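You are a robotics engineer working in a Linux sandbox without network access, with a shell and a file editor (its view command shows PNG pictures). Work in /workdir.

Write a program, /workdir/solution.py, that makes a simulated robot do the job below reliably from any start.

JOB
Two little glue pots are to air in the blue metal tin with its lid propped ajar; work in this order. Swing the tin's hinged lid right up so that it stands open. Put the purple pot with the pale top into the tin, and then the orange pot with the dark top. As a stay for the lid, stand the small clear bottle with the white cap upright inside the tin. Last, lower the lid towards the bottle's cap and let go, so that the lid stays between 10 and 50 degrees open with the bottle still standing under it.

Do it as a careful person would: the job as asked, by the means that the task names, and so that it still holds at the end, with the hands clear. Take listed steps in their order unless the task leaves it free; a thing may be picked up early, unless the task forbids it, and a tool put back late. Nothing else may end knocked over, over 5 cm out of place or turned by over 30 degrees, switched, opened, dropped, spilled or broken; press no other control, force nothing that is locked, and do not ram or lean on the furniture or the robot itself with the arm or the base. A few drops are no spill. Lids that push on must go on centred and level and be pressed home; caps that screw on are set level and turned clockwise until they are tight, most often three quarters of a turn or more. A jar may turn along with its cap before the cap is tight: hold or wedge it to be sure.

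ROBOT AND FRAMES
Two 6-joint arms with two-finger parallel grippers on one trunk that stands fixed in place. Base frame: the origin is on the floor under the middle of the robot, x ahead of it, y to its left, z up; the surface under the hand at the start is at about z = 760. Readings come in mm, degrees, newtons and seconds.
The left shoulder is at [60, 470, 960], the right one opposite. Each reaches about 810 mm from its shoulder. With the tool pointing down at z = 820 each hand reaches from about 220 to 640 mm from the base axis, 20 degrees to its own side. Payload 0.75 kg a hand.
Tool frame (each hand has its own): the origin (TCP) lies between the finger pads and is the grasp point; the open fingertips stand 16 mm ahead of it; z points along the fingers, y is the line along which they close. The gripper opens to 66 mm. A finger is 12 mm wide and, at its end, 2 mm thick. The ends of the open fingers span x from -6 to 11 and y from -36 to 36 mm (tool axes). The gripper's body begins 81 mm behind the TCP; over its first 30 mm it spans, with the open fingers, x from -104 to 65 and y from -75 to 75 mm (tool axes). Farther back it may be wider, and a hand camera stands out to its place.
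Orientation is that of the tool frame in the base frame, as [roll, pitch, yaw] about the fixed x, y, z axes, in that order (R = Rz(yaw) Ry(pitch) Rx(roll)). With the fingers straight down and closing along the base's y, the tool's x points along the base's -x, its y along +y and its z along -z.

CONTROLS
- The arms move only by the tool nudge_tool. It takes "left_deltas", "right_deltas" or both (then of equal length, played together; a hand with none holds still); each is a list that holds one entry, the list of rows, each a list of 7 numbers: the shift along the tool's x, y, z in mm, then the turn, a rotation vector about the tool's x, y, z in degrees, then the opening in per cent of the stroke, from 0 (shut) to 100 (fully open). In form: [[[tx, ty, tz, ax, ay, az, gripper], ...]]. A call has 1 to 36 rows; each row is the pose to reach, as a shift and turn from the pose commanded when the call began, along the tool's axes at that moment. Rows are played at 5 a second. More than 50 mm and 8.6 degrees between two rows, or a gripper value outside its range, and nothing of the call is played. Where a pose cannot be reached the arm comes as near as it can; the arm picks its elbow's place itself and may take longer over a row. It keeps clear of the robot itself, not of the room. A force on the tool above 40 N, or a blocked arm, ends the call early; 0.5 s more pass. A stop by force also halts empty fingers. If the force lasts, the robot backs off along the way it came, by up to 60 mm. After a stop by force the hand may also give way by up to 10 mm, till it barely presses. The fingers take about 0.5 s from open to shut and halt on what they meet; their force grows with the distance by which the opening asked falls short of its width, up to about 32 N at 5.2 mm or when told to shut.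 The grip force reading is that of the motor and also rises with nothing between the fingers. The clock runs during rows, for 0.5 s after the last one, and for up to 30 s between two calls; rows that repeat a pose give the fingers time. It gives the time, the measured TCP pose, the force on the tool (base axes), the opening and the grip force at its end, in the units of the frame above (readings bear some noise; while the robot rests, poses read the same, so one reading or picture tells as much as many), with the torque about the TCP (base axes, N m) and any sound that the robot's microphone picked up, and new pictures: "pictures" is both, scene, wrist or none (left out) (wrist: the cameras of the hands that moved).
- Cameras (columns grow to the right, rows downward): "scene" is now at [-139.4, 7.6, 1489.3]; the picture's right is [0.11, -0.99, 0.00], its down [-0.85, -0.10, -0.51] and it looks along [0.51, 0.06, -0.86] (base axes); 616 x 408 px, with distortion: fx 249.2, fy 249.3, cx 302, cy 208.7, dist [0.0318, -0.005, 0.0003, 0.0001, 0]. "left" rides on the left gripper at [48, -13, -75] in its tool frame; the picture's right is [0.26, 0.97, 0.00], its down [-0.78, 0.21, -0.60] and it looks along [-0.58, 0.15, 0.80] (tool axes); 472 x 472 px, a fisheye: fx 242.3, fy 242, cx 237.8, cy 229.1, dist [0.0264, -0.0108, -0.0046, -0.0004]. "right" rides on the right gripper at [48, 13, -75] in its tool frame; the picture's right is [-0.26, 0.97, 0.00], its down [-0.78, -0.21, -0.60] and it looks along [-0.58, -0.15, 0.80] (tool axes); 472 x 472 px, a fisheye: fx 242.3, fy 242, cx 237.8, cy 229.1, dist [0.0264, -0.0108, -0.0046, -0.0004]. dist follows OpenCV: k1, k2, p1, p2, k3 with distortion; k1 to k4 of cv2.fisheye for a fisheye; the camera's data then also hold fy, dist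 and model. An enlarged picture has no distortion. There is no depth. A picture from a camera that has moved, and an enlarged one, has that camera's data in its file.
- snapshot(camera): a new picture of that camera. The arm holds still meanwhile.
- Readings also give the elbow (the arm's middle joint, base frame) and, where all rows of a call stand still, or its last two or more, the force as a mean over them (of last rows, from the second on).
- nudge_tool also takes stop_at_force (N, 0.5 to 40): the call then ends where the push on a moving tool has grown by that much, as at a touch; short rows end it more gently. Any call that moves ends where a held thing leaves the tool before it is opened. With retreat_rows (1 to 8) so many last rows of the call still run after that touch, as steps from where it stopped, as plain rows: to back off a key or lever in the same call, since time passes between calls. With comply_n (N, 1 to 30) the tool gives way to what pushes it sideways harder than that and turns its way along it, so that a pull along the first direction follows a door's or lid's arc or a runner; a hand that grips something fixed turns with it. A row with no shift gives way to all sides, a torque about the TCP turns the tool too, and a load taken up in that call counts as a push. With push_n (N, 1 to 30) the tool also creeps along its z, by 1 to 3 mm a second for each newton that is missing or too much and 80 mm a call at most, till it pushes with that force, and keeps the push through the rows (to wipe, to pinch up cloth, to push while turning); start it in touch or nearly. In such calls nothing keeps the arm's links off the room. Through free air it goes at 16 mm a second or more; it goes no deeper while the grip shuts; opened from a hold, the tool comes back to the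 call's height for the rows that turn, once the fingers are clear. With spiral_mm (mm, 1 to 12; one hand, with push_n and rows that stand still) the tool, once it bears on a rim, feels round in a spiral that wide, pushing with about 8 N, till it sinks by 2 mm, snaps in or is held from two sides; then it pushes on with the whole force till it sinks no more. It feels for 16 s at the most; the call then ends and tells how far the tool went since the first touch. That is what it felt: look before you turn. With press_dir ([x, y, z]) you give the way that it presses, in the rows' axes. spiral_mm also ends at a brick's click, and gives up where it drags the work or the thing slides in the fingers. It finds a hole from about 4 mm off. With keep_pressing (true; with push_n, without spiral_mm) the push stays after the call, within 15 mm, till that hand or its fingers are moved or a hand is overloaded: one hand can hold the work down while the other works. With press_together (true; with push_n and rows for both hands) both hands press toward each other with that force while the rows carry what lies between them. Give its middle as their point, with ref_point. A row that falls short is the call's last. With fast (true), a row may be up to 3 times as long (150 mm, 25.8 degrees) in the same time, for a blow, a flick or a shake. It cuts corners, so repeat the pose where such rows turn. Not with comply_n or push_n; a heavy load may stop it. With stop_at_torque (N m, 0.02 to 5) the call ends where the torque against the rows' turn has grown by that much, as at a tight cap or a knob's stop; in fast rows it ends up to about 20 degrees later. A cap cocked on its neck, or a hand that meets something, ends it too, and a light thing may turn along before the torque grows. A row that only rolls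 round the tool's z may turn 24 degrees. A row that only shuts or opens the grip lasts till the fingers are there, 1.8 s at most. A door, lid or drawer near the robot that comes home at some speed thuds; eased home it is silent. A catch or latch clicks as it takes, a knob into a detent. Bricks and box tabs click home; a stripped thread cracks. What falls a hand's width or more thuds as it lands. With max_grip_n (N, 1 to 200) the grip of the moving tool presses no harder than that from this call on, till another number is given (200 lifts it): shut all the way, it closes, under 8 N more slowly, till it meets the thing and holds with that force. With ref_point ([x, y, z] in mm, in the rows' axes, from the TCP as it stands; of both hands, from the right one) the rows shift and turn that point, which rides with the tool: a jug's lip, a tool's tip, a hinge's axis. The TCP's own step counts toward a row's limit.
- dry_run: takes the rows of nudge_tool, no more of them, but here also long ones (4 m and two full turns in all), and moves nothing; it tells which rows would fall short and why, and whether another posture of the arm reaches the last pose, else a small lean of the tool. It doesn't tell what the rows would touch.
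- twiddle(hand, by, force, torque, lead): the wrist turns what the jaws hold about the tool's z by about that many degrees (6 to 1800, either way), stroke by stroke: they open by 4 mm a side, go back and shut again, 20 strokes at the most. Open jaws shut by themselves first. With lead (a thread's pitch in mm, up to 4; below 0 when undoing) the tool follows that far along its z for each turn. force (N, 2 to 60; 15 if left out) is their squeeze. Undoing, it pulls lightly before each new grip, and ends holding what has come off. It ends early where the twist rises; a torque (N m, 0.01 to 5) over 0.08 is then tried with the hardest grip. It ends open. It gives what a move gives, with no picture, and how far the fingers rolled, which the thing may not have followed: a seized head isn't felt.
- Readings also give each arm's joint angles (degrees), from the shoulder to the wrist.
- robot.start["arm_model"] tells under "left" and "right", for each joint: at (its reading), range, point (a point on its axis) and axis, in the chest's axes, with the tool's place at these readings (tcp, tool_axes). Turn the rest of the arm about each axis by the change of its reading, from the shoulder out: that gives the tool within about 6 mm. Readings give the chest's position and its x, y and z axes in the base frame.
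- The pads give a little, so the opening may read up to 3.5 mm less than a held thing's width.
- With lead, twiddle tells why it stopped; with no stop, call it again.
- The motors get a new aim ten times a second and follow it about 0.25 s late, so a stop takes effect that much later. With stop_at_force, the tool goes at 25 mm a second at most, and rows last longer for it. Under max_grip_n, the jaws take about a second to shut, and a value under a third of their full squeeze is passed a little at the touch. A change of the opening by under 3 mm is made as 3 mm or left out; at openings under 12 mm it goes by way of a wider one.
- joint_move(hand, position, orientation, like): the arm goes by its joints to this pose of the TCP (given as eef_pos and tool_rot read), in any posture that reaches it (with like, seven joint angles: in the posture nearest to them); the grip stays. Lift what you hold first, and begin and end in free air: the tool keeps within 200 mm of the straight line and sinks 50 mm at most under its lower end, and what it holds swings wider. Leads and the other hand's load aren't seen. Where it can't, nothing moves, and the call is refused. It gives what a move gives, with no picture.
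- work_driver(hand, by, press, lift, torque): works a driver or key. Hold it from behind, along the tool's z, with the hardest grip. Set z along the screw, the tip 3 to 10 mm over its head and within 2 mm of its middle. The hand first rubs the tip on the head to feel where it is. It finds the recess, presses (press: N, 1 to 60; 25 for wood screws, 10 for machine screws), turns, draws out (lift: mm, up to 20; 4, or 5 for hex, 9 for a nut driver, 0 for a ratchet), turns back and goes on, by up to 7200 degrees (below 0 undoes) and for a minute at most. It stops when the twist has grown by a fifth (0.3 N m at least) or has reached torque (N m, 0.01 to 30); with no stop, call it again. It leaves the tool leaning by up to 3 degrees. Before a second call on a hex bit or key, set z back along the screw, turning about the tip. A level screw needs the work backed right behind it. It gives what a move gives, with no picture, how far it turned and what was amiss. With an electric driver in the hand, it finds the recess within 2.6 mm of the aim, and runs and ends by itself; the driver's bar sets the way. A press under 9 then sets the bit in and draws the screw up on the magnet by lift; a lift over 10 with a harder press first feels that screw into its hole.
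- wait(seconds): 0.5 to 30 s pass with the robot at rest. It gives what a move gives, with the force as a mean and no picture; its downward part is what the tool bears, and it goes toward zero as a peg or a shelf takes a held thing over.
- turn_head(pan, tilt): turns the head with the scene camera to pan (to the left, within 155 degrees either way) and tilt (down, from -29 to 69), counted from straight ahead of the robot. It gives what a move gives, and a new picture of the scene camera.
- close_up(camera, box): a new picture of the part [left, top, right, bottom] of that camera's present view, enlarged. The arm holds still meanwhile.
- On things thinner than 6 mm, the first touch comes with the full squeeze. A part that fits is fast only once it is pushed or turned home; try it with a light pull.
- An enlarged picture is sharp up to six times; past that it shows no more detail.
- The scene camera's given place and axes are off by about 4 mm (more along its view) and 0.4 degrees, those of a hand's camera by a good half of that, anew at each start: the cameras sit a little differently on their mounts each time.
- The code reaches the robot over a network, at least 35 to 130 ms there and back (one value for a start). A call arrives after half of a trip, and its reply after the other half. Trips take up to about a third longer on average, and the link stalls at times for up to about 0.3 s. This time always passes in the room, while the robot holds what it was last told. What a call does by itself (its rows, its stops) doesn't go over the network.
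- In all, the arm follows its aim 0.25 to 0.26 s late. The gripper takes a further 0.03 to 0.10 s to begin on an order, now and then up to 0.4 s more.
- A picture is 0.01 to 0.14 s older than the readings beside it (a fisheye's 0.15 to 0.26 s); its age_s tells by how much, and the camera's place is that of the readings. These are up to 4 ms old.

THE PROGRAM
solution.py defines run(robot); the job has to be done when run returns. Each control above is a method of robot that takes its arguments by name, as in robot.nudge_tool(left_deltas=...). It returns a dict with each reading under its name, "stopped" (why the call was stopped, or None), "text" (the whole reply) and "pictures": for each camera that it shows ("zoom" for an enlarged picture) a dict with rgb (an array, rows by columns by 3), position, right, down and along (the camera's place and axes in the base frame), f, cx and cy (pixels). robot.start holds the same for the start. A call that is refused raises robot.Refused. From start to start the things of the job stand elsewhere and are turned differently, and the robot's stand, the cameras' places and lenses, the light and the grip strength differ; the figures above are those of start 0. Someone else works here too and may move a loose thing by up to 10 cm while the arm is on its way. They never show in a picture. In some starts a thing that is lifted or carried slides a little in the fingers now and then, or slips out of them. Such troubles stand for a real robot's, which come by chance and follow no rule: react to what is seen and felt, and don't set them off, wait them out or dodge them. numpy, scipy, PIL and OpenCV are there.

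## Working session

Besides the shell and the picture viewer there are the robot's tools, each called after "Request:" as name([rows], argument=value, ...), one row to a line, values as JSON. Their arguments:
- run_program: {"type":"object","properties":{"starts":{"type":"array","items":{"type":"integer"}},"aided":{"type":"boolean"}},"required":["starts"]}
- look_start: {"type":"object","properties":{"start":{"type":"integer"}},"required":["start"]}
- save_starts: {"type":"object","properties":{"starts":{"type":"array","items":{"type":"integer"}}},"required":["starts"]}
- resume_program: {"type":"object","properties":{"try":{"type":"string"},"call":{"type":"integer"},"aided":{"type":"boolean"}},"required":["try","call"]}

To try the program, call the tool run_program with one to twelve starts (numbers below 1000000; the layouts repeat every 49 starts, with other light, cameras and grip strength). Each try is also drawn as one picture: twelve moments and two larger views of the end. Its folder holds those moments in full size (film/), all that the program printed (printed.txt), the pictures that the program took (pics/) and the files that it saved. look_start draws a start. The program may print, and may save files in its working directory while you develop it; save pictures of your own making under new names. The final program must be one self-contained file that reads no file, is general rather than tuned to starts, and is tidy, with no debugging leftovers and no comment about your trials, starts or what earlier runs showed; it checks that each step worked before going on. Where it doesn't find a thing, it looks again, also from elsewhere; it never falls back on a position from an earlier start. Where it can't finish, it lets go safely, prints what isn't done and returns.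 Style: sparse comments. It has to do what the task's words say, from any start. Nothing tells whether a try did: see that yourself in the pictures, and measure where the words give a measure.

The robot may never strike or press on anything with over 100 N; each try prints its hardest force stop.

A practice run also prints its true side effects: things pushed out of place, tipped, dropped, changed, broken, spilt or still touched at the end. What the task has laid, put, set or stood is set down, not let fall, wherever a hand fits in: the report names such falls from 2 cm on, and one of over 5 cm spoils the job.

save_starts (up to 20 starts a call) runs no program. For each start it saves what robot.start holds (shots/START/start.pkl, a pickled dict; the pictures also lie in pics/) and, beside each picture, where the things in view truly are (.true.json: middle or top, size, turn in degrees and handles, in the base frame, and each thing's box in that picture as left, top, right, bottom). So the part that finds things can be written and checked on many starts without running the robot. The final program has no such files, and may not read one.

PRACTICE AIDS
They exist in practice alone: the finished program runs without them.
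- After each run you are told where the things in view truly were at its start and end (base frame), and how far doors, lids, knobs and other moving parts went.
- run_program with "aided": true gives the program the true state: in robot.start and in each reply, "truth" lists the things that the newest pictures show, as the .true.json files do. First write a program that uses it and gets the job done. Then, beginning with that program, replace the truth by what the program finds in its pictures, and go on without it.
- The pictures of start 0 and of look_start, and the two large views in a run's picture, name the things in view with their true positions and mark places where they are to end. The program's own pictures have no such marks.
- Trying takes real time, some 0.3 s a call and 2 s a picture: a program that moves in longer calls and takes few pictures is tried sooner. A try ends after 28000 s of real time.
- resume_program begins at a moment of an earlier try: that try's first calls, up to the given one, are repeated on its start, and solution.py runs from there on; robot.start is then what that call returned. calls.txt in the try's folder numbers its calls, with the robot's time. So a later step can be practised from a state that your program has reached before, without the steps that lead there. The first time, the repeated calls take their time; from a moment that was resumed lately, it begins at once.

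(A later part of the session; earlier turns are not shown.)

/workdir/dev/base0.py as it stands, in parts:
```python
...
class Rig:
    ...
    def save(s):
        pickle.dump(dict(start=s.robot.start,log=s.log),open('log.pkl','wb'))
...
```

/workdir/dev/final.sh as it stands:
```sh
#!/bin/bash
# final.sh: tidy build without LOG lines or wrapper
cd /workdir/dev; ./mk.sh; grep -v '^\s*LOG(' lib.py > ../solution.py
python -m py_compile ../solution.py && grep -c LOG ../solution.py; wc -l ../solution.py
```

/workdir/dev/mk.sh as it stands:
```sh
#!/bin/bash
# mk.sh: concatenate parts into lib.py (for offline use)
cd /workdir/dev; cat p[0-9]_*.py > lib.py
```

Request:
run_program(starts=[434,435,436,437], aided=true)

```text
start 434: the program ran to its end; ended at 197 s after 101 calls; force stops 0; side effects: none; picture: runs/040_start434/film.png
truly, at the start (base frame, mm): cash tin lid middle [442.0, -187.0, 832.0], turned to -0.0 degrees (shut 0.0, open 105.0); uv glue pot middle [402.0, -441.0, 769.0], turned 160.0 degrees; cash tin middle [442.0, -188.0, 795.0], turned -178.0 degrees; frame glue pot middle [427.0, -355.0, 769.0], turned 54.0 degrees; alcohol bottle middle [399.0, 86.0, 808.0], turned 73.0 degrees; uv curing lamp plug middle [565.0, 470.0, 802.0], turned 90.0 degrees; opening pick middle [401.0, 600.0, 760.0], turned 90.0 degrees; wireless charging pad plug middle [565.0, 320.0, 802.0], turned 90.0 degrees; nylon spudger middle [330.0, 600.0, 762.0], turned 90.0 degrees; ultrasonic bath plug middle [565.0, 660.0, 802.0], turned 90.0 degrees; opening pick middle [401.0, 660.0, 760.0], turned 90.0 degrees; uv curing lamp cord middle [637.0, 435.0, 778.0]; steel screw dish middle [550.0, -450.0, 767.0], turned 90.0 degrees; ultrasonic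 bath cord middle [649.0, 622.0, 777.0]
truly, at the end (base frame, mm): cash tin lid middle [442.0, -187.0, 832.0], turned to -0.0 degrees (shut 0.0, open 105.0); uv glue pot middle [402.0, -441.0, 769.0], turned 160.0 degrees; cash tin middle [442.0, -188.0, 795.0], turned -178.0 degrees; frame glue pot middle [427.0, -355.0, 769.0], turned 54.0 degrees; alcohol bottle middle [399.0, 86.0, 808.0], turned 73.0 degrees; nylon spudger middle [330.0, 600.0, 762.0], turned 90.0 degrees; opening pick middle [401.0, 600.0, 760.0], turned 90.0 degrees; opening pick middle [401.0, 660.0, 760.0], turned 90.0 degrees; uv curing lamp plug middle [565.0, 470.0, 802.0], turned 90.0 degrees; ultrasonic bath plug middle [565.0, 660.0, 802.0], turned 90.0 degrees; steel screw dish middle [550.0, -450.0, 767.0], turned 90.0 degrees; wireless charging pad plug middle [565.0, 320.0, 802.0], turned 90.0 degrees
truly, parts that move: cash tin lid turns from 0 (shut) to 105 (open) degrees: -0 at the start, -0 to -0 on the way, -0 at the end; parts box lid turns from 0 (shut) to 150 (open) degrees: -0 at the start, -0 to -0 on the way, -0 at the end
HOOK: no fingertips for right
HOOK: no fingertips for right
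Trying to open the lid: no hand can move the lid.
Trying to open the lid: no hand can move the lid.
Trying to open the lid: no hand can move the lid.
Trying to open the lid: no hand can move the lid.
Trying to open the lid: no hand can move the lid.
Trying to open the lid: no hand can move the lid.
Trying to open the lid: no hand can move the lid.
Trying to open the lid: no hand can move the lid.
Trying to open the lid: no hand can move the lid.
Trying to open the lid: no hand can move the lid.
Not done: open the lid; put the purple pot into the tin; put the orange pot into the tin; put the bottle into the tin; lower the lid onto the bottle.

start 435: the program ran to its end; ended at 201 s after 100 calls; force stops 0; side effects: none; picture: runs/040_start435/film.png
truly, at the start (base frame, mm): cash tin lid middle [445.0, -109.0, 832.0], turned to -0.0 degrees (shut 0.0, open 105.0); uv glue pot middle [375.0, -330.0, 769.0], turned 177.0 degrees; cash tin middle [445.0, -108.0, 795.0], turned 18.0 degrees; frame glue pot middle [368.0, -394.0, 769.0], turned -103.0 degrees; alcohol bottle middle [421.0, 130.0, 808.0], turned -106.0 degrees; nylon spudger middle [330.0, 650.0, 762.0], turned 90.0 degrees; uv curing lamp plug middle [565.0, 520.0, 802.0], turned 90.0 degrees; opening pick middle [402.0, 650.0, 760.0], turned 90.0 degrees; wireless charging pad plug middle [565.0, 370.0, 802.0], turned 90.0 degrees
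truly, at the end (base frame, mm): cash tin lid middle [445.0, -109.0, 832.0], turned to -0.0 degrees (shut 0.0, open 105.0); uv glue pot middle [375.0, -330.0, 769.0], turned 177.0 degrees; cash tin middle [445.0, -108.0, 795.0], turned 18.0 degrees; frame glue pot middle [368.0, -394.0, 769.0], turned -103.0 degrees; alcohol bottle middle [421.0, 130.0, 808.0], turned -106.0 degrees; nylon spudger middle [330.0, 650.0, 762.0], turned 90.0 degrees; opening pick middle [402.0, 650.0, 760.0], turned 90.0 degrees; uv curing lamp plug middle [565.0, 520.0, 802.0], turned 90.0 degrees; wireless charging pad plug middle [565.0, 370.0, 802.0], turned 90.0 degrees; opening pick middle [402.0, 710.0, 760.0], turned 90.0 degrees; steel screw dish middle [550.0, -400.0, 767.0], turned 90.0 degrees
truly, parts that move: cash tin lid turns from 0 (shut) to 105 (open) degrees: -0 at the start, -0 to -0 on the way, -0 at the end; parts box lid turns from 0 (shut) to 150 (open) degrees: -0 at the start, -0 to -0 on the way, -0 at the end
HOOK: no fingertips for right
HOOK: no fingertips for right
Trying to open the lid: the tin is out of reach.
Trying to open the lid: the tin is out of reach.
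Trying to open the lid: the tin is out of reach.
Trying to open the lid: the tin is out of reach.
Trying to open the lid: the tin is out of reach.
Trying to open the lid: the tin is out of reach.
Trying to open the lid: the tin is out of reach.
Trying to open the lid: the tin is out of reach.
Trying to open the lid: the tin is out of reach.
Trying to open the lid: the tin is out of reach.
Not done: open the lid; put the purple pot into the tin; put the orange pot into the tin; put the bottle into the tin; lower the lid onto the bottle.

start 436: the program ran to its end; ended at 466 s after 204 calls; force stops 0; side effects: none; picture: runs/040_start436/film.png
truly, at the start (base frame, mm): cash tin lid middle [421.0, -67.0, 832.0], turned to -0.0 degrees (shut 0.0, open 105.0); uv glue pot middle [331.0, -249.0, 769.0], turned 108.0 degrees; cash tin middle [420.0, -66.0, 795.0], turned 56.0 degrees; frame glue pot middle [344.0, -331.0, 769.0], turned 23.0 degrees; alcohol bottle middle [397.0, 137.0, 808.0], turned -157.0 degrees; lid middle [397.0, 137.0, 852.0], turned -157.0 degrees; screen heating plate plug middle [565.0, 220.0, 802.0], turned 90.0 degrees
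truly, at the end (base frame, mm): cash tin lid middle [403.0, -79.0, 861.0], turned to 19.2 degrees (shut 0.0, open 105.0); cash tin middle [406.0, -81.0, 795.0], turned 54.0 degrees; frame glue pot middle [366.0, -134.0, 773.0], turned 9.0 degrees; alcohol bottle middle [409.0, -109.0, 812.0], turned -157.0 degrees; nylon spudger middle [330.0, 650.0, 762.0], turned 90.0 degrees; opening pick middle [402.0, 650.0, 760.0], turned 90.0 degrees; uv curing lamp plug middle [565.0, 520.0, 802.0], turned 90.0 degrees; opening pick middle [402.0, 710.0, 760.0], turned 90.0 degrees; wireless charging pad plug middle [565.0, 370.0, 802.0], turned 90.0 degrees; steel screw dish middle [550.0, -400.0, 767.0], turned 90.0 degrees; ultrasonic bath plug middle [565.0, 710.0, 802.0], turned 90.0 degrees
truly, parts that move: cash tin lid turns from 0 (shut) to 105 (open) degrees: -0 at the start, -0 to 105 on the way, 19.2 at the end; parts box lid turns from 0 (shut) to 150 (open) degrees: -0 at the start, -0 to -0 on the way, -0 at the end; blower bulb slides from 0 (shut) to 14 (open) mm: -0 at the start, -0 to -0 on the way, -0 at the end; purple tweezers leg turns from 0 (shut) to 1 (open) degrees: -0 at the start, -0 to -0 on the way, -0 at the end; black swivel cap turns from 0 (shut) to 360 (open) degrees: -2.8 at the start, -2.8 to -2.8 on the way, -2.8 at the end
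HOOK: no fingertips for left
HOOK: no fingertips for left
Done: the lid rests on the bottle, 19 degrees open.

start 437: the program ran to its end; ended at 440 s after 192 calls; force stops 0; side effects: none; picture: runs/040_start437/film.png
truly, at the start (base frame, mm): cash tin lid middle [455.0, -107.0, 832.0], turned to -0.0 degrees (shut 0.0, open 105.0); uv glue pot middle [360.0, -291.0, 769.0], turned -151.0 degrees; cash tin middle [454.0, -106.0, 795.0], turned 63.0 degrees; frame glue pot middle [360.0, -360.0, 769.0], turned 32.0 degrees; alcohol bottle middle [408.0, 111.0, 808.0], turned 173.0 degrees; uv curing lamp plug middle [565.0, 520.0, 802.0], turned 90.0 degrees; wireless charging pad plug middle [565.0, 370.0, 802.0], turned 90.0 degrees; opening pick middle [402.0, 650.0, 760.0], turned 90.0 degrees; nylon spudger middle [330.0, 650.0, 762.0], turned 90.0 degrees; uv curing lamp cord middle [637.0, 484.0, 778.0]; ultrasonic bath plug middle [565.0, 710.0, 802.0], turned 90.0 degrees; screen heating plate plug middle [565.0, 220.0, 802.0], turned 90.0 degrees; opening pick middle [402.0, 710.0, 760.0], turned 90.0 degrees; wireless charging pad cord middle [638.0, 334.0, 778.0]; lid middle [408.0, 111.0, 852.0], turned 173.0 degrees
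truly, at the end (base frame, mm): cash tin lid middle [449.0, -104.0, 862.0], turned to 19.9 degrees (shut 0.0, open 105.0); uv glue pot middle [431.0, -144.0, 773.0], turned 179.0 degrees; cash tin middle [453.0, -106.0, 795.0], turned 63.0 degrees; frame glue pot middle [492.0, -151.0, 773.0], turned 17.0 degrees; alcohol bottle middle [495.0, -57.0, 812.0], turned -170.0 degrees; nylon spudger middle [330.0, 650.0, 762.0], turned 90.0 degrees; opening pick middle [402.0, 650.0, 760.0], turned 90.0 degrees; uv curing lamp plug middle [565.0, 520.0, 802.0], turned 90.0 degrees; wireless charging pad plug middle [565.0, 370.0, 802.0], turned 90.0 degrees; opening pick middle [402.0, 710.0, 760.0], turned 90.0 degrees; steel screw dish middle [550.0, -400.0, 767.0], turned 90.0 degrees
truly, parts that move: cash tin lid turns from 0 (shut) to 105 (open) degrees: -0 at the start, -0 to 105 on the way, 19.9 at the end; parts box lid turns from 0 (shut) to 150 (open) degrees: -0 at the start, -0 to -0 on the way, -0 at the end; blower bulb slides from 0 (shut) to 14 (open) mm: -0 at the start, -0 to -0 on the way, -0 at the end; green swivel cap turns from 0 (shut) to 360 (open) degrees: -2.9 at the start, -2.9 to -2.9 on the way, -2.9 at the end; purple tweezers leg turns from 0 (shut) to 1 (open) degrees: -0 at the start, -0 to -0 on the way, -0 at the end
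HOOK: no fingertips for left
HOOK: no fingertips for left
Done: the lid rests on the bottle, 20 degrees open.
```

```bash
cd /workdir/dev; ./final.sh; cp ../solution.py final_041.py; diff final_030.py final_041.py; awk 'length > 135' ../solution.py | wc -l
```

```text
0
1885 ../solution.py
1427,1429c1427,1429
<         for hand in self.hands:
<             if not (hand.find_bearings(self.bench, 0) or hand.find_bearings(self.bench, 50)):
<                 raise Trouble(f"the {hand.side} hand could not find its bearings")
---
>         self.hands = [hand for hand in self.hands if any(hand.find_bearings(self.bench, outwards) for outwards in (0, 50))]
>         if not self.hands:
>             raise Trouble("neither hand could find its bearings")
1538c1538
<         """Look for a thing with a hand's camera, whether it stands or has fallen. Gives a place worth a closer look."""
---
>         """Look for a thing with a hand's camera, whether it stands or has fallen. Gives places worth a closer look."""
1540c1540,1541
<             return None
---
>             return []
>         leads = [thing.foot] if self.spot(thing, view, low, high, 0.12) else []
1543c1544
<         return guess.foot if not thing.adopt(score - 0.16, guess) and score > 0.4 else None
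---
>         return leads + [guess.foot] if not thing.adopt(score - 0.16, guess) and score > 0.4 else leads
1569c1570,1572
<         """Look where a hand last had trouble, into and behind the tin, and along the bench; each time a bit differently."""
---
>         """Look where it was, where a hand had trouble, in and round the tin, and along the bench; each time a bit differently."""
>         places = [] if thing.foot is None else [thing.foot[:2]]
>         places += [hand.bad_poses[-1][:2] for hand in self.hands if hand.bad_poses]
1572d1574
<         places = [hand.bad_poses[-1][:2] for hand in self.hands if hand.bad_poses]
1575,1577c1577,1578
<             for reach in 160, 20:
<                 if target is not None and thing.foot is None:
<                     target = self.look_at(thing, target, reach)
---
>             for lead in self.look_for(thing, target, 160):
>                 self.look_for(thing, lead, 20)
1579c1580,1583
<     def look_at(self, thing, target, reach):
---
>     def look_for(self, thing, target, reach):
>         """Look at a place from a hand, unless the thing has been found. Gives places worth a closer look."""
>         if thing.foot is not None:
>             return []
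1582c1586
<             return None
---
>             return []
0
```

Request:
run_program(starts=[1024,1025,1026,1027,1028,1029,1030,1031,1032,1033,1034,1035])

```text
start 1024: the program ran to its end; ended at 461 s after 197 calls; force stops 0; side effects: none; picture: runs/041_start1024/film.png
truly, at the start (base frame, mm): cash tin lid middle [421.0, -67.0, 832.0], turned to -0.0 degrees (shut 0.0, open 105.0); uv glue pot middle [331.0, -249.0, 769.0], turned 108.0 degrees; cash tin middle [420.0, -66.0, 795.0], turned 56.0 degrees; frame glue pot middle [344.0, -331.0, 769.0], turned 23.0 degrees; alcohol bottle middle [397.0, 137.0, 808.0], turned -157.0 degrees; lid middle [397.0, 137.0, 852.0], turned -157.0 degrees; screen heating plate plug middle [565.0, 220.0, 802.0], turned 90.0 degrees
truly, at the end (base frame, mm): cash tin lid middle [405.0, -84.0, 861.0], turned to 19.0 degrees (shut 0.0, open 105.0); uv glue pot middle [408.0, -83.0, 773.0], turned 63.0 degrees; cash tin middle [408.0, -87.0, 795.0], turned 52.0 degrees; frame glue pot middle [395.0, -131.0, 773.0], turned 68.0 degrees; alcohol bottle middle [463.0, -49.0, 812.0], turned -172.0 degrees; nylon spudger middle [330.0, 650.0, 762.0], turned 90.0 degrees; opening pick middle [402.0, 650.0, 760.0], turned 90.0 degrees; uv curing lamp plug middle [565.0, 520.0, 802.0], turned 90.0 degrees; opening pick middle [402.0, 710.0, 760.0], turned 90.0 degrees; wireless charging pad plug middle [565.0, 370.0, 802.0], turned 90.0 degrees; steel screw dish middle [550.0, -400.0, 767.0], turned 90.0 degrees; ultrasonic bath plug middle [565.0, 710.0, 802.0], turned 90.0 degrees
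truly, parts that move: cash tin lid turns from 0 (shut) to 105 (open) degrees: -0 at the start, -0 to 105 on the way, 19 at the end; parts box lid turns from 0 (shut) to 150 (open) degrees: -0 at the start, -0 to -0 on the way, -0 at the end; blower bulb slides from 0 (shut) to 14 (open) mm: -0 at the start, -0 to -0 on the way, -0 at the end; steel tweezers leg turns from 0 (shut) to 1 (open) degrees: -0 at the start, -0 to -0 on the way, -0 at the end; purple tweezers leg turns from 0 (shut) to 1 (open) degrees: -0 at the start, -0 to -0 on the way, -0 at the end; black swivel cap turns from 0 (shut) to 360 (open) degrees: -2.8 at the start, -2.8 to -2.8 on the way, -2.8 at the end
Trying to open the lid: the tin is not where it was.
Done: the lid rests on the bottle, 18 degrees open.

start 1025: the program ran to its end; ended at 395 s after 174 calls; force stops 0; side effects: none; picture: runs/041_start1025/film.png
truly, at the start (base frame, mm): cash tin lid middle [455.0, -106.0, 832.0], turned to -0.0 degrees (shut 0.0, open 105.0); uv glue pot middle [360.0, -291.0, 769.0], turned -151.0 degrees; cash tin middle [454.0, -106.0, 795.0], turned 63.0 degrees; frame glue pot middle [360.0, -360.0, 769.0], turned 32.0 degrees; alcohol bottle middle [408.0, 111.0, 808.0], turned 173.0 degrees; lid middle [408.0, 111.0, 852.0], turned 173.0 degrees; steel screw dish middle [550.0, -400.0, 767.0], turned 90.0 degrees; screen heating plate plug middle [565.0, 220.0, 802.0], turned 90.0 degrees
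truly, at the end (base frame, mm): cash tin lid middle [450.0, -105.0, 861.0], turned to 19.4 degrees (shut 0.0, open 105.0); uv glue pot middle [431.0, -145.0, 773.0], turned 179.0 degrees; cash tin middle [453.0, -107.0, 795.0], turned 63.0 degrees; frame glue pot middle [491.0, -150.0, 773.0], turned 15.0 degrees; alcohol bottle middle [500.0, -55.0, 812.0], turned 164.0 degrees; nylon spudger middle [330.0, 650.0, 762.0], turned 90.0 degrees; opening pick middle [401.0, 650.0, 760.0], turned 90.0 degrees; uv curing lamp plug middle [565.0, 520.0, 802.0], turned 90.0 degrees; opening pick middle [401.0, 710.0, 760.0], turned 90.0 degrees; wireless charging pad plug middle [565.0, 370.0, 802.0], turned 90.0 degrees; steel screw dish middle [550.0, -400.0, 767.0], turned 90.0 degrees; ultrasonic bath plug middle [565.0, 710.0, 802.0], turned 90.0 degrees
truly, parts that move: cash tin lid turns from 0 (shut) to 105 (open) degrees: -0 at the start, -0 to 105 on the way, 19.4 at the end; parts box lid turns from 0 (shut) to 150 (open) degrees: -0 at the start, -0 to -0 on the way, -0 at the end; blower bulb slides from 0 (shut) to 14 (open) mm: -0 at the start, -0 to -0 on the way, -0 at the end; steel tweezers leg turns from 0 (shut) to 1 (open) degrees: -0 at the start, -0 to -0 on the way, -0 at the end; purple tweezers leg turns from 0 (shut) to 1 (open) degrees: -0 at the start, -0 to -0 on the way, -0 at the end
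Done: the lid rests on the bottle, 19 degrees open.

start 1026: the program ran to its end; ended at 301 s after 144 calls; force stops 0; side effects: none; picture: runs/041_start1026/film.png
truly, at the start (base frame, mm): cash tin lid middle [439.0, -37.0, 832.0], turned to -0.0 degrees (shut 0.0, open 105.0); uv glue pot middle [299.0, -257.0, 769.0], turned -72.0 degrees; cash tin middle [438.0, -37.0, 795.0], turned 97.0 degrees; frame glue pot middle [426.0, -250.0, 769.0], turned -45.0 degrees; alcohol bottle middle [414.0, 131.0, 808.0], turned -50.0 degrees; lid middle [414.0, 131.0, 852.0], turned -50.0 degrees; screen heating plate plug middle [565.0, 220.0, 802.0], turned 90.0 degrees
truly, at the end (base frame, mm): cash tin lid middle [432.0, -38.0, 867.0], turned to 23.4 degrees (shut 0.0, open 105.0); uv glue pot middle [460.0, -79.0, 773.0], turned -71.0 degrees; cash tin middle [439.0, -37.0, 795.0], turned 97.0 degrees; frame glue pot middle [452.0, -13.0, 773.0], turned -60.0 degrees; alcohol bottle middle [431.0, 27.0, 812.0], turned -35.0 degrees; nylon spudger middle [330.0, 650.0, 762.0], turned 90.0 degrees; opening pick middle [401.0, 650.0, 760.0], turned 90.0 degrees; uv curing lamp plug middle [565.0, 520.0, 802.0], turned 90.0 degrees; opening pick middle [401.0, 710.0, 760.0], turned 90.0 degrees; wireless charging pad plug middle [565.0, 370.0, 802.0], turned 90.0 degrees; steel screw dish middle [550.0, -400.0, 767.0], turned 90.0 degrees
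truly, parts that move: cash tin lid turns from 0 (shut) to 105 (open) degrees: -0 at the start, -0 to 105 on the way, 23.4 at the end; parts box lid turns from 0 (shut) to 150 (open) degrees: -0 at the start, -0 to -0 on the way, -0 at the end; blower bulb slides from 0 (shut) to 14 (open) mm: -0 at the start, -0 to -0 on the way, -0 at the end; purple tweezers leg turns from 0 (shut) to 1 (open) degrees: -0 at the start, -0 to -0 on the way, -0 at the end; steel tweezers leg turns from 0 (shut) to 1 (open) degrees: -0 at the start, -0 to -0 on the way, -0 at the end; black swivel cap turns from 0 (shut) to 360 (open) degrees: -2.8 at the start, -2.8 to -2.8 on the way, -2.8 at the end
Done: the lid rests on the bottle, 23 degrees open.

start 1027: the program ran to its end; ended at 302 s after 144 calls; force stops 0; side effects: none; picture: runs/041_start1027/film.png
truly, at the start (base frame, mm): cash tin lid middle [427.0, -134.0, 832.0], turned to -0.0 degrees (shut 0.0, open 105.0); uv glue pot middle [256.0, -274.0, 769.0], turned 176.0 degrees; cash tin middle [428.0, -134.0, 795.0], turned -80.0 degrees; frame glue pot middle [396.0, -433.0, 769.0], turned 57.0 degrees; alcohol bottle middle [411.0, 33.0, 808.0], turned -9.0 degrees; uv curing lamp plug middle [565.0, 420.0, 802.0], turned 90.0 degrees; opening pick middle [402.0, 550.0, 760.0], turned 90.0 degrees; nylon spudger middle [330.0, 550.0, 762.0], turned 90.0 degrees; ultrasonic bath plug middle [565.0, 610.0, 802.0], turned 90.0 degrees; opening pick middle [402.0, 610.0, 760.0], turned 90.0 degrees; wireless charging pad plug middle [565.0, 270.0, 802.0], turned 90.0 degrees; uv curing lamp cord middle [637.0, 384.0, 778.0]; ultrasonic bath cord middle [649.0, 571.0, 777.0]; lid middle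 [411.0, 33.0, 852.0], turned -9.0 degrees
truly, at the end (base frame, mm): cash tin lid middle [428.0, -135.0, 861.0], turned to 19.5 degrees (shut 0.0, open 105.0); uv glue pot middle [408.0, -137.0, 773.0], turned -168.0 degrees; cash tin middle [424.0, -135.0, 795.0], turned -80.0 degrees; frame glue pot middle [433.0, -178.0, 773.0], turned 57.0 degrees; alcohol bottle middle [392.0, -52.0, 812.0], turned -8.0 degrees; nylon spudger middle [330.0, 550.0, 762.0], turned 90.0 degrees; opening pick middle [402.0, 550.0, 760.0], turned 90.0 degrees; opening pick middle [402.0, 610.0, 760.0], turned 90.0 degrees; uv curing lamp plug middle [565.0, 420.0, 802.0], turned 90.0 degrees; ultrasonic bath plug middle [565.0, 610.0, 802.0], turned 90.0 degrees; steel screw dish middle [550.0, -500.0, 767.0], turned 90.0 degrees; glue spreader middle [430.0, 760.0, 763.0], turned 90.0 degrees
truly, parts that move: cash tin lid turns from 0 (shut) to 105 (open) degrees: -0 at the start, -0 to 105 on the way, 19.5 at the end; parts box lid turns from 0 (shut) to 150 (open) degrees: -0 at the start, -0 to -0 on the way, -0 at the end; purple tweezers leg turns from 0 (shut) to 1 (open) degrees: -0 at the start, -0 to -0 on the way, -0 at the end; blower bulb slides from 0 (shut) to 14 (open) mm: -0 at the start, -0 to -0 on the way, -0 at the end
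Done: the lid rests on the bottle, 20 degrees open.

start 1028: the program ran to its end; ended at 367 s after 160 calls; force stops 0; side effects: none; picture: runs/041_start1028/film.png
truly, at the start (base frame, mm): cash tin lid middle [445.0, 187.0, 832.0], turned to -0.0 degrees (shut 0.0, open 105.0); uv glue pot middle [329.0, -69.0, 769.0], turned 115.0 degrees; cash tin middle [445.0, 188.0, 795.0], turned 19.0 degrees; frame glue pot middle [477.0, -102.0, 769.0], turned -22.0 degrees; alcohol bottle middle [398.0, 450.0, 808.0], turned 47.0 degrees; lid middle [398.0, 450.0, 852.0], turned 47.0 degrees; steel screw dish middle [550.0, -100.0, 767.0], turned 90.0 degrees
truly, at the end (base frame, mm): cash tin lid middle [444.0, 193.0, 861.0], turned to 19.5 degrees (shut 0.0, open 105.0); uv glue pot middle [413.0, 140.0, 773.0], turned 99.0 degrees; cash tin middle [445.0, 189.0, 795.0], turned 19.0 degrees; alcohol bottle middle [450.0, 173.0, 812.0], turned 17.0 degrees; screen heating plate plug middle [565.0, 520.0, 802.0], turned 90.0 degrees; wireless charging pad plug middle [565.0, 670.0, 802.0], turned 90.0 degrees; lid middle [450.0, 173.0, 856.0], turned 17.0 degrees
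truly, parts that move: cash tin lid turns from 0 (shut) to 105 (open) degrees: -0 at the start, -0 to 105 on the way, 19.5 at the end; parts box lid turns from 0 (shut) to 150 (open) degrees: -0 at the start, -0 to -0 on the way, -0 at the end; blower bulb slides from 0 (shut) to 14 (open) mm: -0 at the start, -0 to -0 on the way, -0 at the end; purple tweezers leg turns from 0 (shut) to 1 (open) degrees: -0 at the start, -0 to -0 on the way, -0 at the end; black swivel cap turns from 0 (shut) to 360 (open) degrees: -2.8 at the start, -2.8 to -2.8 on the way, -2.8 at the end; green swivel cap turns from 0 (shut) to 360 (open) degrees: -2.9 at the start, -2.9 to -2.9 on the way, -2.9 at the end
Trying to open the lid: the orange pot is not where it should be.
Done: the lid rests on the bottle, 19 degrees open.

start 1029: the program ran to its end; ended at 310 s after 144 calls; force stops 0; side effects: none; picture: runs/041_start1029/film.png
truly, at the start (base frame, mm): cash tin lid middle [419.0, -85.0, 832.0], turned to -0.0 degrees (shut 0.0, open 105.0); uv glue pot middle [347.0, -239.0, 769.0], turned 94.0 degrees; cash tin middle [419.0, -84.0, 795.0], turned -14.0 degrees; frame glue pot middle [443.0, -317.0, 769.0], turned -2.0 degrees; alcohol bottle middle [384.0, 130.0, 808.0], turned -85.0 degrees; lid middle [384.0, 130.0, 852.0], turned -85.0 degrees; screen heating plate plug middle [565.0, 220.0, 802.0], turned 90.0 degrees
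truly, at the end (base frame, mm): cash tin lid middle [418.0, -84.0, 858.0], turned to 16.8 degrees (shut 0.0, open 105.0); uv glue pot middle [443.0, -91.0, 773.0], turned 78.0 degrees; cash tin middle [417.0, -86.0, 795.0], turned -15.0 degrees; frame glue pot middle [391.0, -97.0, 773.0], turned -3.0 degrees; alcohol bottle middle [343.0, -100.0, 812.0], turned -100.0 degrees; nylon spudger middle [330.0, 650.0, 762.0], turned 90.0 degrees; opening pick middle [401.0, 650.0, 760.0], turned 90.0 degrees; uv curing lamp plug middle [565.0, 520.0, 802.0], turned 90.0 degrees; opening pick middle [401.0, 710.0, 760.0], turned 90.0 degrees; wireless charging pad plug middle [565.0, 370.0, 802.0], turned 90.0 degrees; steel screw dish middle [550.0, -400.0, 767.0], turned 90.0 degrees; ultrasonic bath plug middle [565.0, 710.0, 802.0], turned 90.0 degrees
truly, parts that move: cash tin lid turns from 0 (shut) to 105 (open) degrees: -0 at the start, -0 to 105 on the way, 16.8 at the end; parts box lid turns from 0 (shut) to 150 (open) degrees: -0 at the start, -0 to -0 on the way, -0 at the end; black swivel cap turns from 0 (shut) to 360 (open) degrees: -2.8 at the start, -2.8 to -2.8 on the way, -2.8 at the end; blower bulb slides from 0 (shut) to 14 (open) mm: -0 at the start, -0 to -0 on the way, -0 at the end; purple tweezers leg turns from 0 (shut) to 1 (open) degrees: -0 at the start, -0 to -0 on the way, -0 at the end
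Done: the lid rests on the bottle, 17 degrees open.

start 1030: the program ran to its end; ended at 341 s after 154 calls; force stops 0; side effects: none; picture: runs/041_start1030/film.png
truly, at the start (base frame, mm): cash tin lid middle [436.0, -55.0, 832.0], turned to -0.0 degrees (shut 0.0, open 105.0); uv glue pot middle [266.0, -225.0, 769.0], turned -143.0 degrees; cash tin middle [436.0, -54.0, 795.0], turned 5.0 degrees; frame glue pot middle [372.0, -346.0, 769.0], turned 94.0 degrees; alcohol bottle middle [402.0, 110.0, 808.0], turned 109.0 degrees; uv curing lamp plug middle [565.0, 520.0, 802.0], turned 90.0 degrees; wireless charging pad plug middle [565.0, 370.0, 802.0], turned 90.0 degrees; opening pick middle [402.0, 650.0, 760.0], turned 90.0 degrees; nylon spudger middle [330.0, 650.0, 762.0], turned 90.0 degrees; uv curing lamp cord middle [637.0, 484.0, 778.0]; lid middle [402.0, 110.0, 852.0], turned 108.0 degrees; ultrasonic bath plug middle [565.0, 710.0, 802.0], turned 90.0 degrees; screen heating plate plug middle [565.0, 220.0, 802.0], turned 90.0 degrees; opening pick middle [402.0, 710.0, 760.0], turned 90.0 degrees; wireless charging pad cord middle [638.0, 334.0, 778.0]
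truly, at the end (base frame, mm): cash tin lid middle [437.0, -52.0, 857.0], turned to 16.3 degrees (shut 0.0, open 105.0); uv glue pot middle [440.0, -70.0, 773.0], turned -128.0 degrees; cash tin middle [437.0, -55.0, 795.0], turned 5.0 degrees; frame glue pot middle [393.0, -37.0, 773.0], turned 74.0 degrees; alcohol bottle middle [396.0, -95.0, 812.0], turned 123.0 degrees; nylon spudger middle [330.0, 650.0, 762.0], turned 90.0 degrees; opening pick middle [402.0, 650.0, 760.0], turned 90.0 degrees; uv curing lamp plug middle [565.0, 520.0, 802.0], turned 90.0 degrees; opening pick middle [402.0, 710.0, 760.0], turned 90.0 degrees; wireless charging pad plug middle [565.0, 370.0, 802.0], turned 90.0 degrees; steel screw dish middle [550.0, -400.0, 767.0], turned 90.0 degrees; ultrasonic bath plug middle [565.0, 710.0, 802.0], turned 90.0 degrees
truly, parts that move: cash tin lid turns from 0 (shut) to 105 (open) degrees: -0 at the start, -0 to 105 on the way, 16.3 at the end; parts box lid turns from 0 (shut) to 150 (open) degrees: -0 at the start, -0 to -0 on the way, -0 at the end; blower bulb slides from 0 (shut) to 14 (open) mm: -0 at the start, -0 to -0 on the way, -0 at the end; black swivel cap turns from 0 (shut) to 360 (open) degrees: -2.8 at the start, -2.8 to -2.8 on the way, -2.8 at the end; purple tweezers leg turns from 0 (shut) to 1 (open) degrees: -0 at the start, -0 to -0 on the way, -0 at the end
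Trying to put the orange pot into the tin: the orange pot is not where it should be.
Done: the lid rests on the bottle, 17 degrees open.

start 1031: the program ran to its end; ended at 342 s after 146 calls; force stops 0; side effects: none; picture: runs/041_start1031/film.png
truly, at the start (base frame, mm): cash tin lid middle [431.0, 41.0, 832.0], turned to -0.0 degrees (shut 0.0, open 105.0); uv glue pot middle [280.0, -92.0, 769.0], turned 142.0 degrees; cash tin middle [431.0, 42.0, 795.0], turned 0.0 degrees; frame glue pot middle [382.0, -260.0, 769.0], turned -112.0 degrees; alcohol bottle middle [414.0, 221.0, 808.0], turned 85.0 degrees; lid middle [414.0, 221.0, 852.0], turned 85.0 degrees
truly, at the end (base frame, mm): cash tin lid middle [432.0, 42.0, 857.0], turned to 16.5 degrees (shut 0.0, open 105.0); uv glue pot middle [434.0, 41.0, 773.0], turned 97.0 degrees; cash tin middle [432.0, 40.0, 795.0], turned 0.0 degrees; frame glue pot middle [389.0, 59.0, 773.0], turned -111.0 degrees; alcohol bottle middle [365.0, 4.0, 812.0], turned 25.0 degrees; wireless charging pad plug middle [565.0, 470.0, 802.0], turned 90.0 degrees; uv curing lamp plug middle [565.0, 620.0, 802.0], turned 90.0 degrees; nylon spudger middle [330.0, 750.0, 762.0], turned 90.0 degrees; screen heating plate plug middle [565.0, 320.0, 802.0], turned 90.0 degrees; opening pick middle [402.0, 750.0, 760.0], turned 90.0 degrees
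truly, parts that move: cash tin lid turns from 0 (shut) to 105 (open) degrees: -0 at the start, -0 to 105 on the way, 16.5 at the end; parts box lid turns from 0 (shut) to 150 (open) degrees: -0 at the start, -0 to -0 on the way, -0 at the end; blower bulb slides from 0 (shut) to 14 (open) mm: -0 at the start, -0 to -0 on the way, -0 at the end; black swivel cap turns from 0 (shut) to 360 (open) degrees: -2.8 at the start, -2.8 to -2.8 on the way, -2.8 at the end; purple tweezers leg turns from 0 (shut) to 1 (open) degrees: -0 at the start, -0 to -0 on the way, -0 at the end
Done: the lid rests on the bottle, 16 degrees open.

start 1032: the program ran to its end; ended at 345 s after 160 calls; force stops 0; side effects: none; picture: runs/041_start1032/film.png
truly, at the start (base frame, mm): cash tin lid middle [427.0, -89.0, 832.0], turned to -0.0 degrees (shut 0.0, open 105.0); uv glue pot middle [395.0, -422.0, 769.0], turned 71.0 degrees; cash tin middle [428.0, -89.0, 795.0], turned -96.0 degrees; frame glue pot middle [391.0, -257.0, 769.0], turned 43.0 degrees; alcohol bottle middle [392.0, 73.0, 808.0], turned 73.0 degrees; lid middle [392.0, 73.0, 852.0], turned 73.0 degrees; steel screw dish middle [550.0, -450.0, 767.0], turned 90.0 degrees; screen heating plate plug middle [565.0, 170.0, 802.0], turned 90.0 degrees
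truly, at the end (base frame, mm): cash tin lid middle [426.0, -89.0, 857.0], turned to 16.5 degrees (shut 0.0, open 105.0); uv glue pot middle [404.0, -110.0, 773.0], turned 71.0 degrees; cash tin middle [423.0, -89.0, 795.0], turned -96.0 degrees; frame glue pot middle [428.0, -66.0, 773.0], turned 14.0 degrees; alcohol bottle middle [396.0, -19.0, 812.0], turned 118.0 degrees; nylon spudger middle [330.0, 600.0, 762.0], turned 90.0 degrees; opening pick middle [402.0, 600.0, 760.0], turned 90.0 degrees; opening pick middle [402.0, 660.0, 760.0], turned 90.0 degrees; uv curing lamp plug middle [565.0, 470.0, 802.0], turned 90.0 degrees; steel screw dish middle [550.0, -450.0, 767.0], turned 90.0 degrees; ultrasonic bath plug middle [565.0, 660.0, 802.0], turned 90.0 degrees; wireless charging pad plug middle [565.0, 320.0, 802.0], turned 90.0 degrees
truly, parts that move: cash tin lid turns from 0 (shut) to 105 (open) degrees: -0 at the start, -0 to 105 on the way, 16.5 at the end; parts box lid turns from 0 (shut) to 150 (open) degrees: -0 at the start, -0 to -0 on the way, -0 at the end; blower bulb slides from 0 (shut) to 14 (open) mm: -0 at the start, -0 to -0 on the way, -0 at the end; black swivel cap turns from 0 (shut) to 360 (open) degrees: -2.8 at the start, -2.8 to -2.8 on the way, -2.8 at the end
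Trying to put the bottle into the tin: the left hand has lost its hold.
Done: the lid rests on the bottle, 16 degrees open.

start 1033: the program ran to its end; ended at 373 s after 177 calls; force stops 0; side effects: none; picture: runs/041_start1033/film.png
truly, at the start (base frame, mm): cash tin lid middle [456.0, 2.0, 832.0], turned to -0.0 degrees (shut 0.0, open 105.0); uv glue pot middle [332.0, -249.0, 769.0], turned 26.0 degrees; cash tin middle [456.0, 3.0, 795.0], turned 11.0 degrees; frame glue pot middle [464.0, -153.0, 769.0], turned 66.0 degrees; alcohol bottle middle [410.0, 148.0, 808.0], turned -165.0 degrees; lid middle [410.0, 148.0, 852.0], turned -165.0 degrees; screen heating plate plug middle [565.0, 220.0, 802.0], turned 90.0 degrees
truly, at the end (base frame, mm): cash tin lid middle [457.0, 12.0, 878.0], turned to 31.3 degrees (shut 0.0, open 105.0); uv glue pot middle [440.0, -19.0, 773.0], turned 26.0 degrees; cash tin middle [459.0, 0.0, 795.0], turned 11.0 degrees; frame glue pot middle [477.0, 8.0, 773.0], turned 52.0 degrees; alcohol bottle middle [388.0, 8.0, 812.0], turned -164.0 degrees; nylon spudger middle [330.0, 650.0, 762.0], turned 90.0 degrees; opening pick middle [402.0, 650.0, 760.0], turned 90.0 degrees; uv curing lamp plug middle [565.0, 520.0, 802.0], turned 90.0 degrees; opening pick middle [402.0, 710.0, 760.0], turned 90.0 degrees; wireless charging pad plug middle [565.0, 370.0, 802.0], turned 90.0 degrees; steel screw dish middle [550.0, -400.0, 767.0], turned 90.0 degrees; ultrasonic bath plug middle [565.0, 710.0, 802.0], turned 90.0 degrees
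truly, parts that move: cash tin lid turns from 0 (shut) to 105 (open) degrees: -0 at the start, -0 to 105 on the way, 31.3 at the end; parts box lid turns from 0 (shut) to 150 (open) degrees: -0 at the start, -0 to -0 on the way, -0 at the end; curing lamp lid turns from 0 (shut) to 105 (open) degrees: -0 at the start, -0 to -0 on the way, -0 at the end; black swivel cap turns from 0 (shut) to 360 (open) degrees: -2.8 at the start, -2.8 to -2.8 on the way, -2.8 at the end; blower bulb slides from 0 (shut) to 14 (open) mm: -0 at the start, -0 to -0 on the way, -0 at the end; purple tweezers leg turns from 0 (shut) to 1 (open) degrees: -0 at the start, -0 to -0 on the way, -0 at the end
Done: the lid rests on the bottle, 32 degrees open.

start 1034: the program ran to its end; ended at 315 s after 150 calls; force stops 0; side effects: none; picture: runs/041_start1034/film.png
truly, at the start (base frame, mm): cash tin lid middle [423.0, -127.0, 832.0], turned to -0.0 degrees (shut 0.0, open 105.0); uv glue pot middle [325.0, -414.0, 769.0], turned 47.0 degrees; cash tin middle [424.0, -126.0, 795.0], turned -41.0 degrees; frame glue pot middle [428.0, -336.0, 769.0], turned 29.0 degrees; alcohol bottle middle [383.0, 99.0, 808.0], turned -19.0 degrees; uv curing lamp plug middle [565.0, 470.0, 802.0], turned 90.0 degrees; opening pick middle [401.0, 600.0, 760.0], turned 90.0 degrees; wireless charging pad plug middle [565.0, 320.0, 802.0], turned 90.0 degrees; nylon spudger middle [330.0, 600.0, 762.0], turned 90.0 degrees; ultrasonic bath plug middle [565.0, 660.0, 802.0], turned 90.0 degrees; opening pick middle [401.0, 660.0, 760.0], turned 90.0 degrees; uv curing lamp cord middle [637.0, 435.0, 778.0]; steel screw dish middle [550.0, -450.0, 767.0], turned 90.0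 degrees; ultrasonic bath cord middle [649.0, 622.0, 777.0]
truly, at the end (base frame, mm): cash tin lid middle [427.0, -123.0, 867.0], turned to 23.4 degrees (shut 0.0, open 105.0); uv glue pot middle [412.0, -140.0, 773.0], turned 80.0 degrees; cash tin middle [423.0, -127.0, 795.0], turned -41.0 degrees; frame glue pot middle [474.0, -171.0, 773.0], turned -17.0 degrees; alcohol bottle middle [356.0, -68.0, 812.0], turned 57.0 degrees; nylon spudger middle [330.0, 600.0, 762.0], turned 90.0 degrees; opening pick middle [401.0, 600.0, 760.0], turned 90.0 degrees; opening pick middle [401.0, 660.0, 760.0], turned 90.0 degrees; uv curing lamp plug middle [565.0, 470.0, 802.0], turned 90.0 degrees; steel screw dish middle [550.0, -450.0, 767.0], turned 90.0 degrees; ultrasonic bath plug middle [565.0, 660.0, 802.0], turned 90.0 degrees; wireless charging pad plug middle [565.0, 320.0, 802.0], turned 90.0 degrees
truly, parts that move: cash tin lid turns from 0 (shut) to 105 (open) degrees: -0 at the start, -0 to 105 on the way, 23.4 at the end; parts box lid turns from 0 (shut) to 150 (open) degrees: -0 at the start, -0 to -0 on the way, -0 at the end; black swivel cap turns from 0 (shut) to 360 (open) degrees: -2.8 at the start, -2.8 to -2.8 on the way, -2.8 at the end; blower bulb slides from 0 (shut) to 14 (open) mm: -0 at the start, -0 to -0 on the way, -0 at the end; purple tweezers leg turns from 0 (shut) to 1 (open) degrees: -0 at the start, -0 to -0 on the way, -0 at the end; steel tweezers leg turns from 0 (shut) to 1 (open) degrees: -0 at the start, -0 to -0 on the way, -0 at the end
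Trying to put the purple pot into the tin: the purple pot is not where it should be.
Done: the lid rests on the bottle, 23 degrees open.

start 1035: the program ran to its end; ended at 340 s after 159 calls; force stops 0; side effects: none; picture: runs/041_start1035/film.png
truly, at the start (base frame, mm): cash tin lid middle [425.0, -164.0, 832.0], turned to -0.0 degrees (shut 0.0, open 105.0); uv glue pot middle [323.0, -438.0, 769.0], turned -146.0 degrees; cash tin middle [424.0, -164.0, 795.0], turned 81.0 degrees; frame glue pot middle [364.0, -375.0, 769.0], turned -27.0 degrees; alcohol bottle middle [394.0, 43.0, 808.0], turned 139.0 degrees; nylon spudger middle [330.0, 550.0, 762.0], turned 90.0 degrees; opening pick middle [402.0, 550.0, 760.0], turned 90.0 degrees; opening pick middle [402.0, 610.0, 760.0], turned 90.0 degrees; uv curing lamp plug middle [565.0, 420.0, 802.0], turned 90.0 degrees
truly, at the end (base frame, mm): cash tin lid middle [420.0, -163.0, 862.0], turned to 20.0 degrees (shut 0.0, open 105.0); cash tin middle [425.0, -164.0, 795.0], turned 81.0 degrees; alcohol bottle middle [449.0, -99.0, 812.0], turned 168.0 degrees; nylon spudger middle [330.0, 550.0, 762.0], turned 90.0 degrees; opening pick middle [402.0, 550.0, 760.0], turned 90.0 degrees; opening pick middle [402.0, 610.0, 760.0], turned 90.0 degrees; uv curing lamp plug middle [565.0, 420.0, 802.0], turned 90.0 degrees; ultrasonic bath plug middle [565.0, 610.0, 802.0], turned 90.0 degrees; steel screw dish middle [550.0, -500.0, 767.0], turned 90.0 degrees; glue spreader middle [430.0, 760.0, 763.0], turned 90.0 degrees
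truly, parts that move: cash tin lid turns from 0 (shut) to 105 (open) degrees: -0 at the start, -0 to 105 on the way, 20 at the end; parts box lid turns from 0 (shut) to 150 (open) degrees: -0 at the start, -0 to -0 on the way, -0 at the end; purple tweezers leg turns from 0 (shut) to 1 (open) degrees: -0 at the start, -0 to -0 on the way, -0 at the end; blower bulb slides from 0 (shut) to 14 (open) mm: -0 at the start, -0 to -0 on the way, -0 at the end; black swivel cap turns from 0 (shut) to 360 (open) degrees: -2.8 at the start, -2.8 to -2.8 on the way, -2.8 at the end
Trying to put the bottle into the tin: the right hand drifted as it closed.
Done: the lid rests on the bottle, 19 degrees open.
```

```bash
cd /workdir/dev; cat > lastpics.py <<'E'
import sys,glob
from PIL import Image,ImageDraw
# lastpics.py kind count run...
kind,count=sys.argv[1],int(sys.argv[2]); runs=sys.argv[3:]
w=1600//count; h=w if kind=='hand' else w*2//3
W=Image.new('RGB',(w*count,h*len(runs)))
for r,run in enumerate(runs):
    run,_,end=run.partition(':')
    d=f'/workdir/runs/{run}/pics/'
    ps=sorted(glob.glob(d+'*_right.png')+glob.glob(d+'*_left.png') if kind=='hand' else glob.glob(d+'*_zoom.png'))
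    if end: ps=[p for p in ps if int(p[len(d):][:3])<=int(end)]
    for i,p in enumerate(ps[-count:]):
        im=Image.open(p).convert('RGB'); im.thumbnail((w,h)); ImageDraw.Draw(im).text((4,4),run[-4:]+' '+p[len(d):-4],fill=(255,255,0)); W.paste(im,(i*w,r*h))
W.save('/tmp/v3.png')
E
python lastpics.py hand 7 041_start1028 041_start1035; for s in 1024 1028 1030 1032 1034 1035; do echo $s $(ls ../runs/041_start$s/pics | grep png | sed 's/.png//; s/_right/R/; s/_left/L/; s/_zoom/z/; s/_scene/s/' | tail -n +21| tr '\n' ' '); done; head -3 ../runs/041_start1035/calls.txt
```

```text
1024 052s 053z 054z 055z 056z 057z 060R 062R 067z 068z 069z 070z 071z 075R 077R 089z 090z 091z 093z 096L 098L 115L 118z 119z 120z 121z 124R 126R 136z 137z 138z 139z 142R 144R 149R 157R 162z 163z 164z 166R 168R 174R 181R 185z 186z 189L 191L 196L 208L 213z 214z 216R 218R 229z
1028 052s 053z 054z 055z 056z 060R 062R 068z 069z 070z 071z 075L 077L 088z 089z 090z 091z 095L 097L 103L 111L 116z 117z 118z 122L 124L 132L 140L 144z 145z 148L 150L 158L 170L 173z 174z 176L 178L 189z
1030 052s 053z 054z 055z 056z 057z 058z 061R 063R 076z 077z 078z 079z 082R 084R 090R 098R 103z 104z 105z 108R 111z 112z 113z 116R 118R 124R 132R 136z 137z 141L 143L 150L 161L 165z 166z 170R 172R 183z
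1032 052s 053z 054z 055z 056z 057z 058z 062R 064R 076z 077z 078z 079z 082R 084R 090R 098R 102z 103z 104z 106R 109R 114R 122R 127z 128z 130L 133L 143z 144z 145z 147L 149L 155L 167L 172z 173z 175R 177R 190z
1034 052s 053z 054z 055z 056z 059R 061R 074z 075z 076z 077z 080R 083z 084z 085z 086z 089R 091R 098R 106R 110z 111z 112z 114R 117R 122R 130R 134z 135z 137L 140L 145L 158L 162z 163z 167R 169R 179z
1035 052s 053z 054z 055z 056z 060R 062R 075z 076z 077z 078z 081R 083R 089R 097R 101z 102z 103z 105R 108R 114R 122R 125z 126z 130R 132R 145z 146z 150R 152R 159R 171R 174z 175z 177R 180R 190z
1 1.6 s joint_move
2 2.6 s joint_move
3 4.0 s turn_head
```

View /tmp/v3.png

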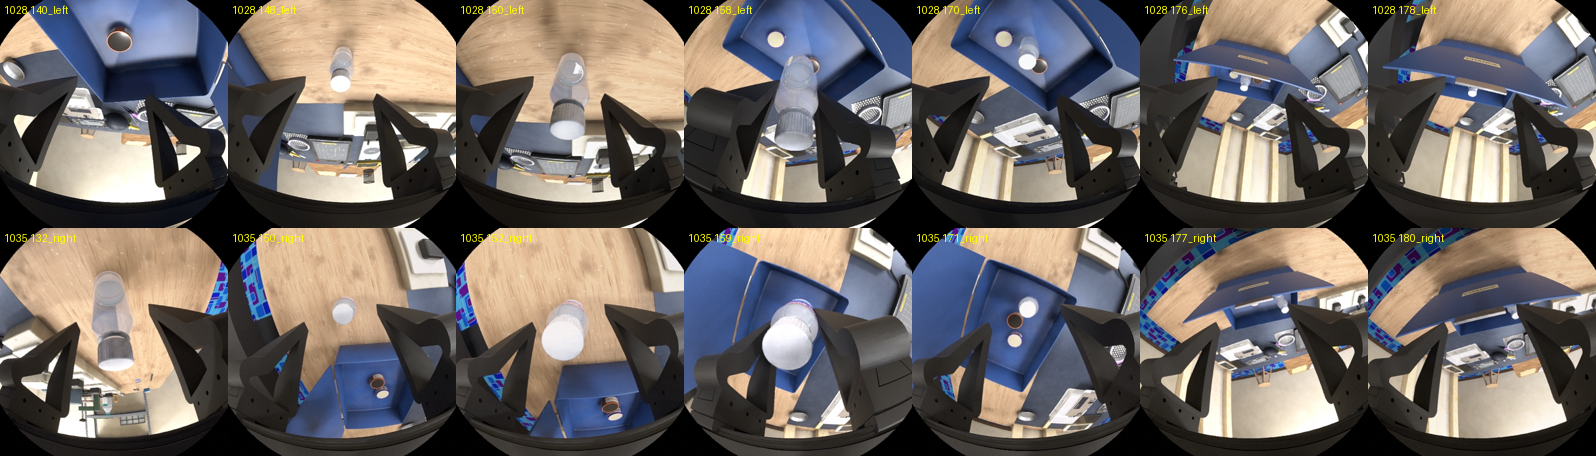

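```bash
cd /workdir/dev; python - <<'E'
from PIL import Image,ImageDraw
rows=[('1024',['053_zoom','060_right','062_right','067_zoom']),('1028',['055_zoom','060_right','062_right','070_zoom']),('1030',['104_zoom','108_right','112_zoom','116_right']),('1034',['075_zoom','080_right','084_zoom','089_right'])]
W=Image.new('RGB',(1400,4*260))
for r,(s,ps) in enumerate(rows):
    for i,p in enumerate(ps):
        im=Image.open(f'../runs/041_start{s}/pics/{p}.png').convert('RGB'); im.thumbnail((350,260)); ImageDraw.Draw(im).text((4,4),s+' '+p,fill=(255,255,0)); W.paste(im,(i*350,r*260))
W.save('/tmp/v3.png')
E
sed -n 130,146p ../runs/041_start1035/calls.txt
```

```text
130 284.4 s nudge_tool
131 284.4 s snapshot
132 287.5 s nudge_tool
133 288.6 s nudge_tool
134 289.8 s nudge_tool
135 290.9 s nudge_tool
136 292.1 s nudge_tool
137 293.2 s nudge_tool
138 294.4 s nudge_tool
139 296.1 s nudge_tool
140 299.9 s nudge_tool
141 301.6 s nudge_tool
142 301.6 s snapshot
143 307.5 s nudge_tool
144 308.2 s joint_move
145 308.3 s close_up
146 309.0 s close_up
```

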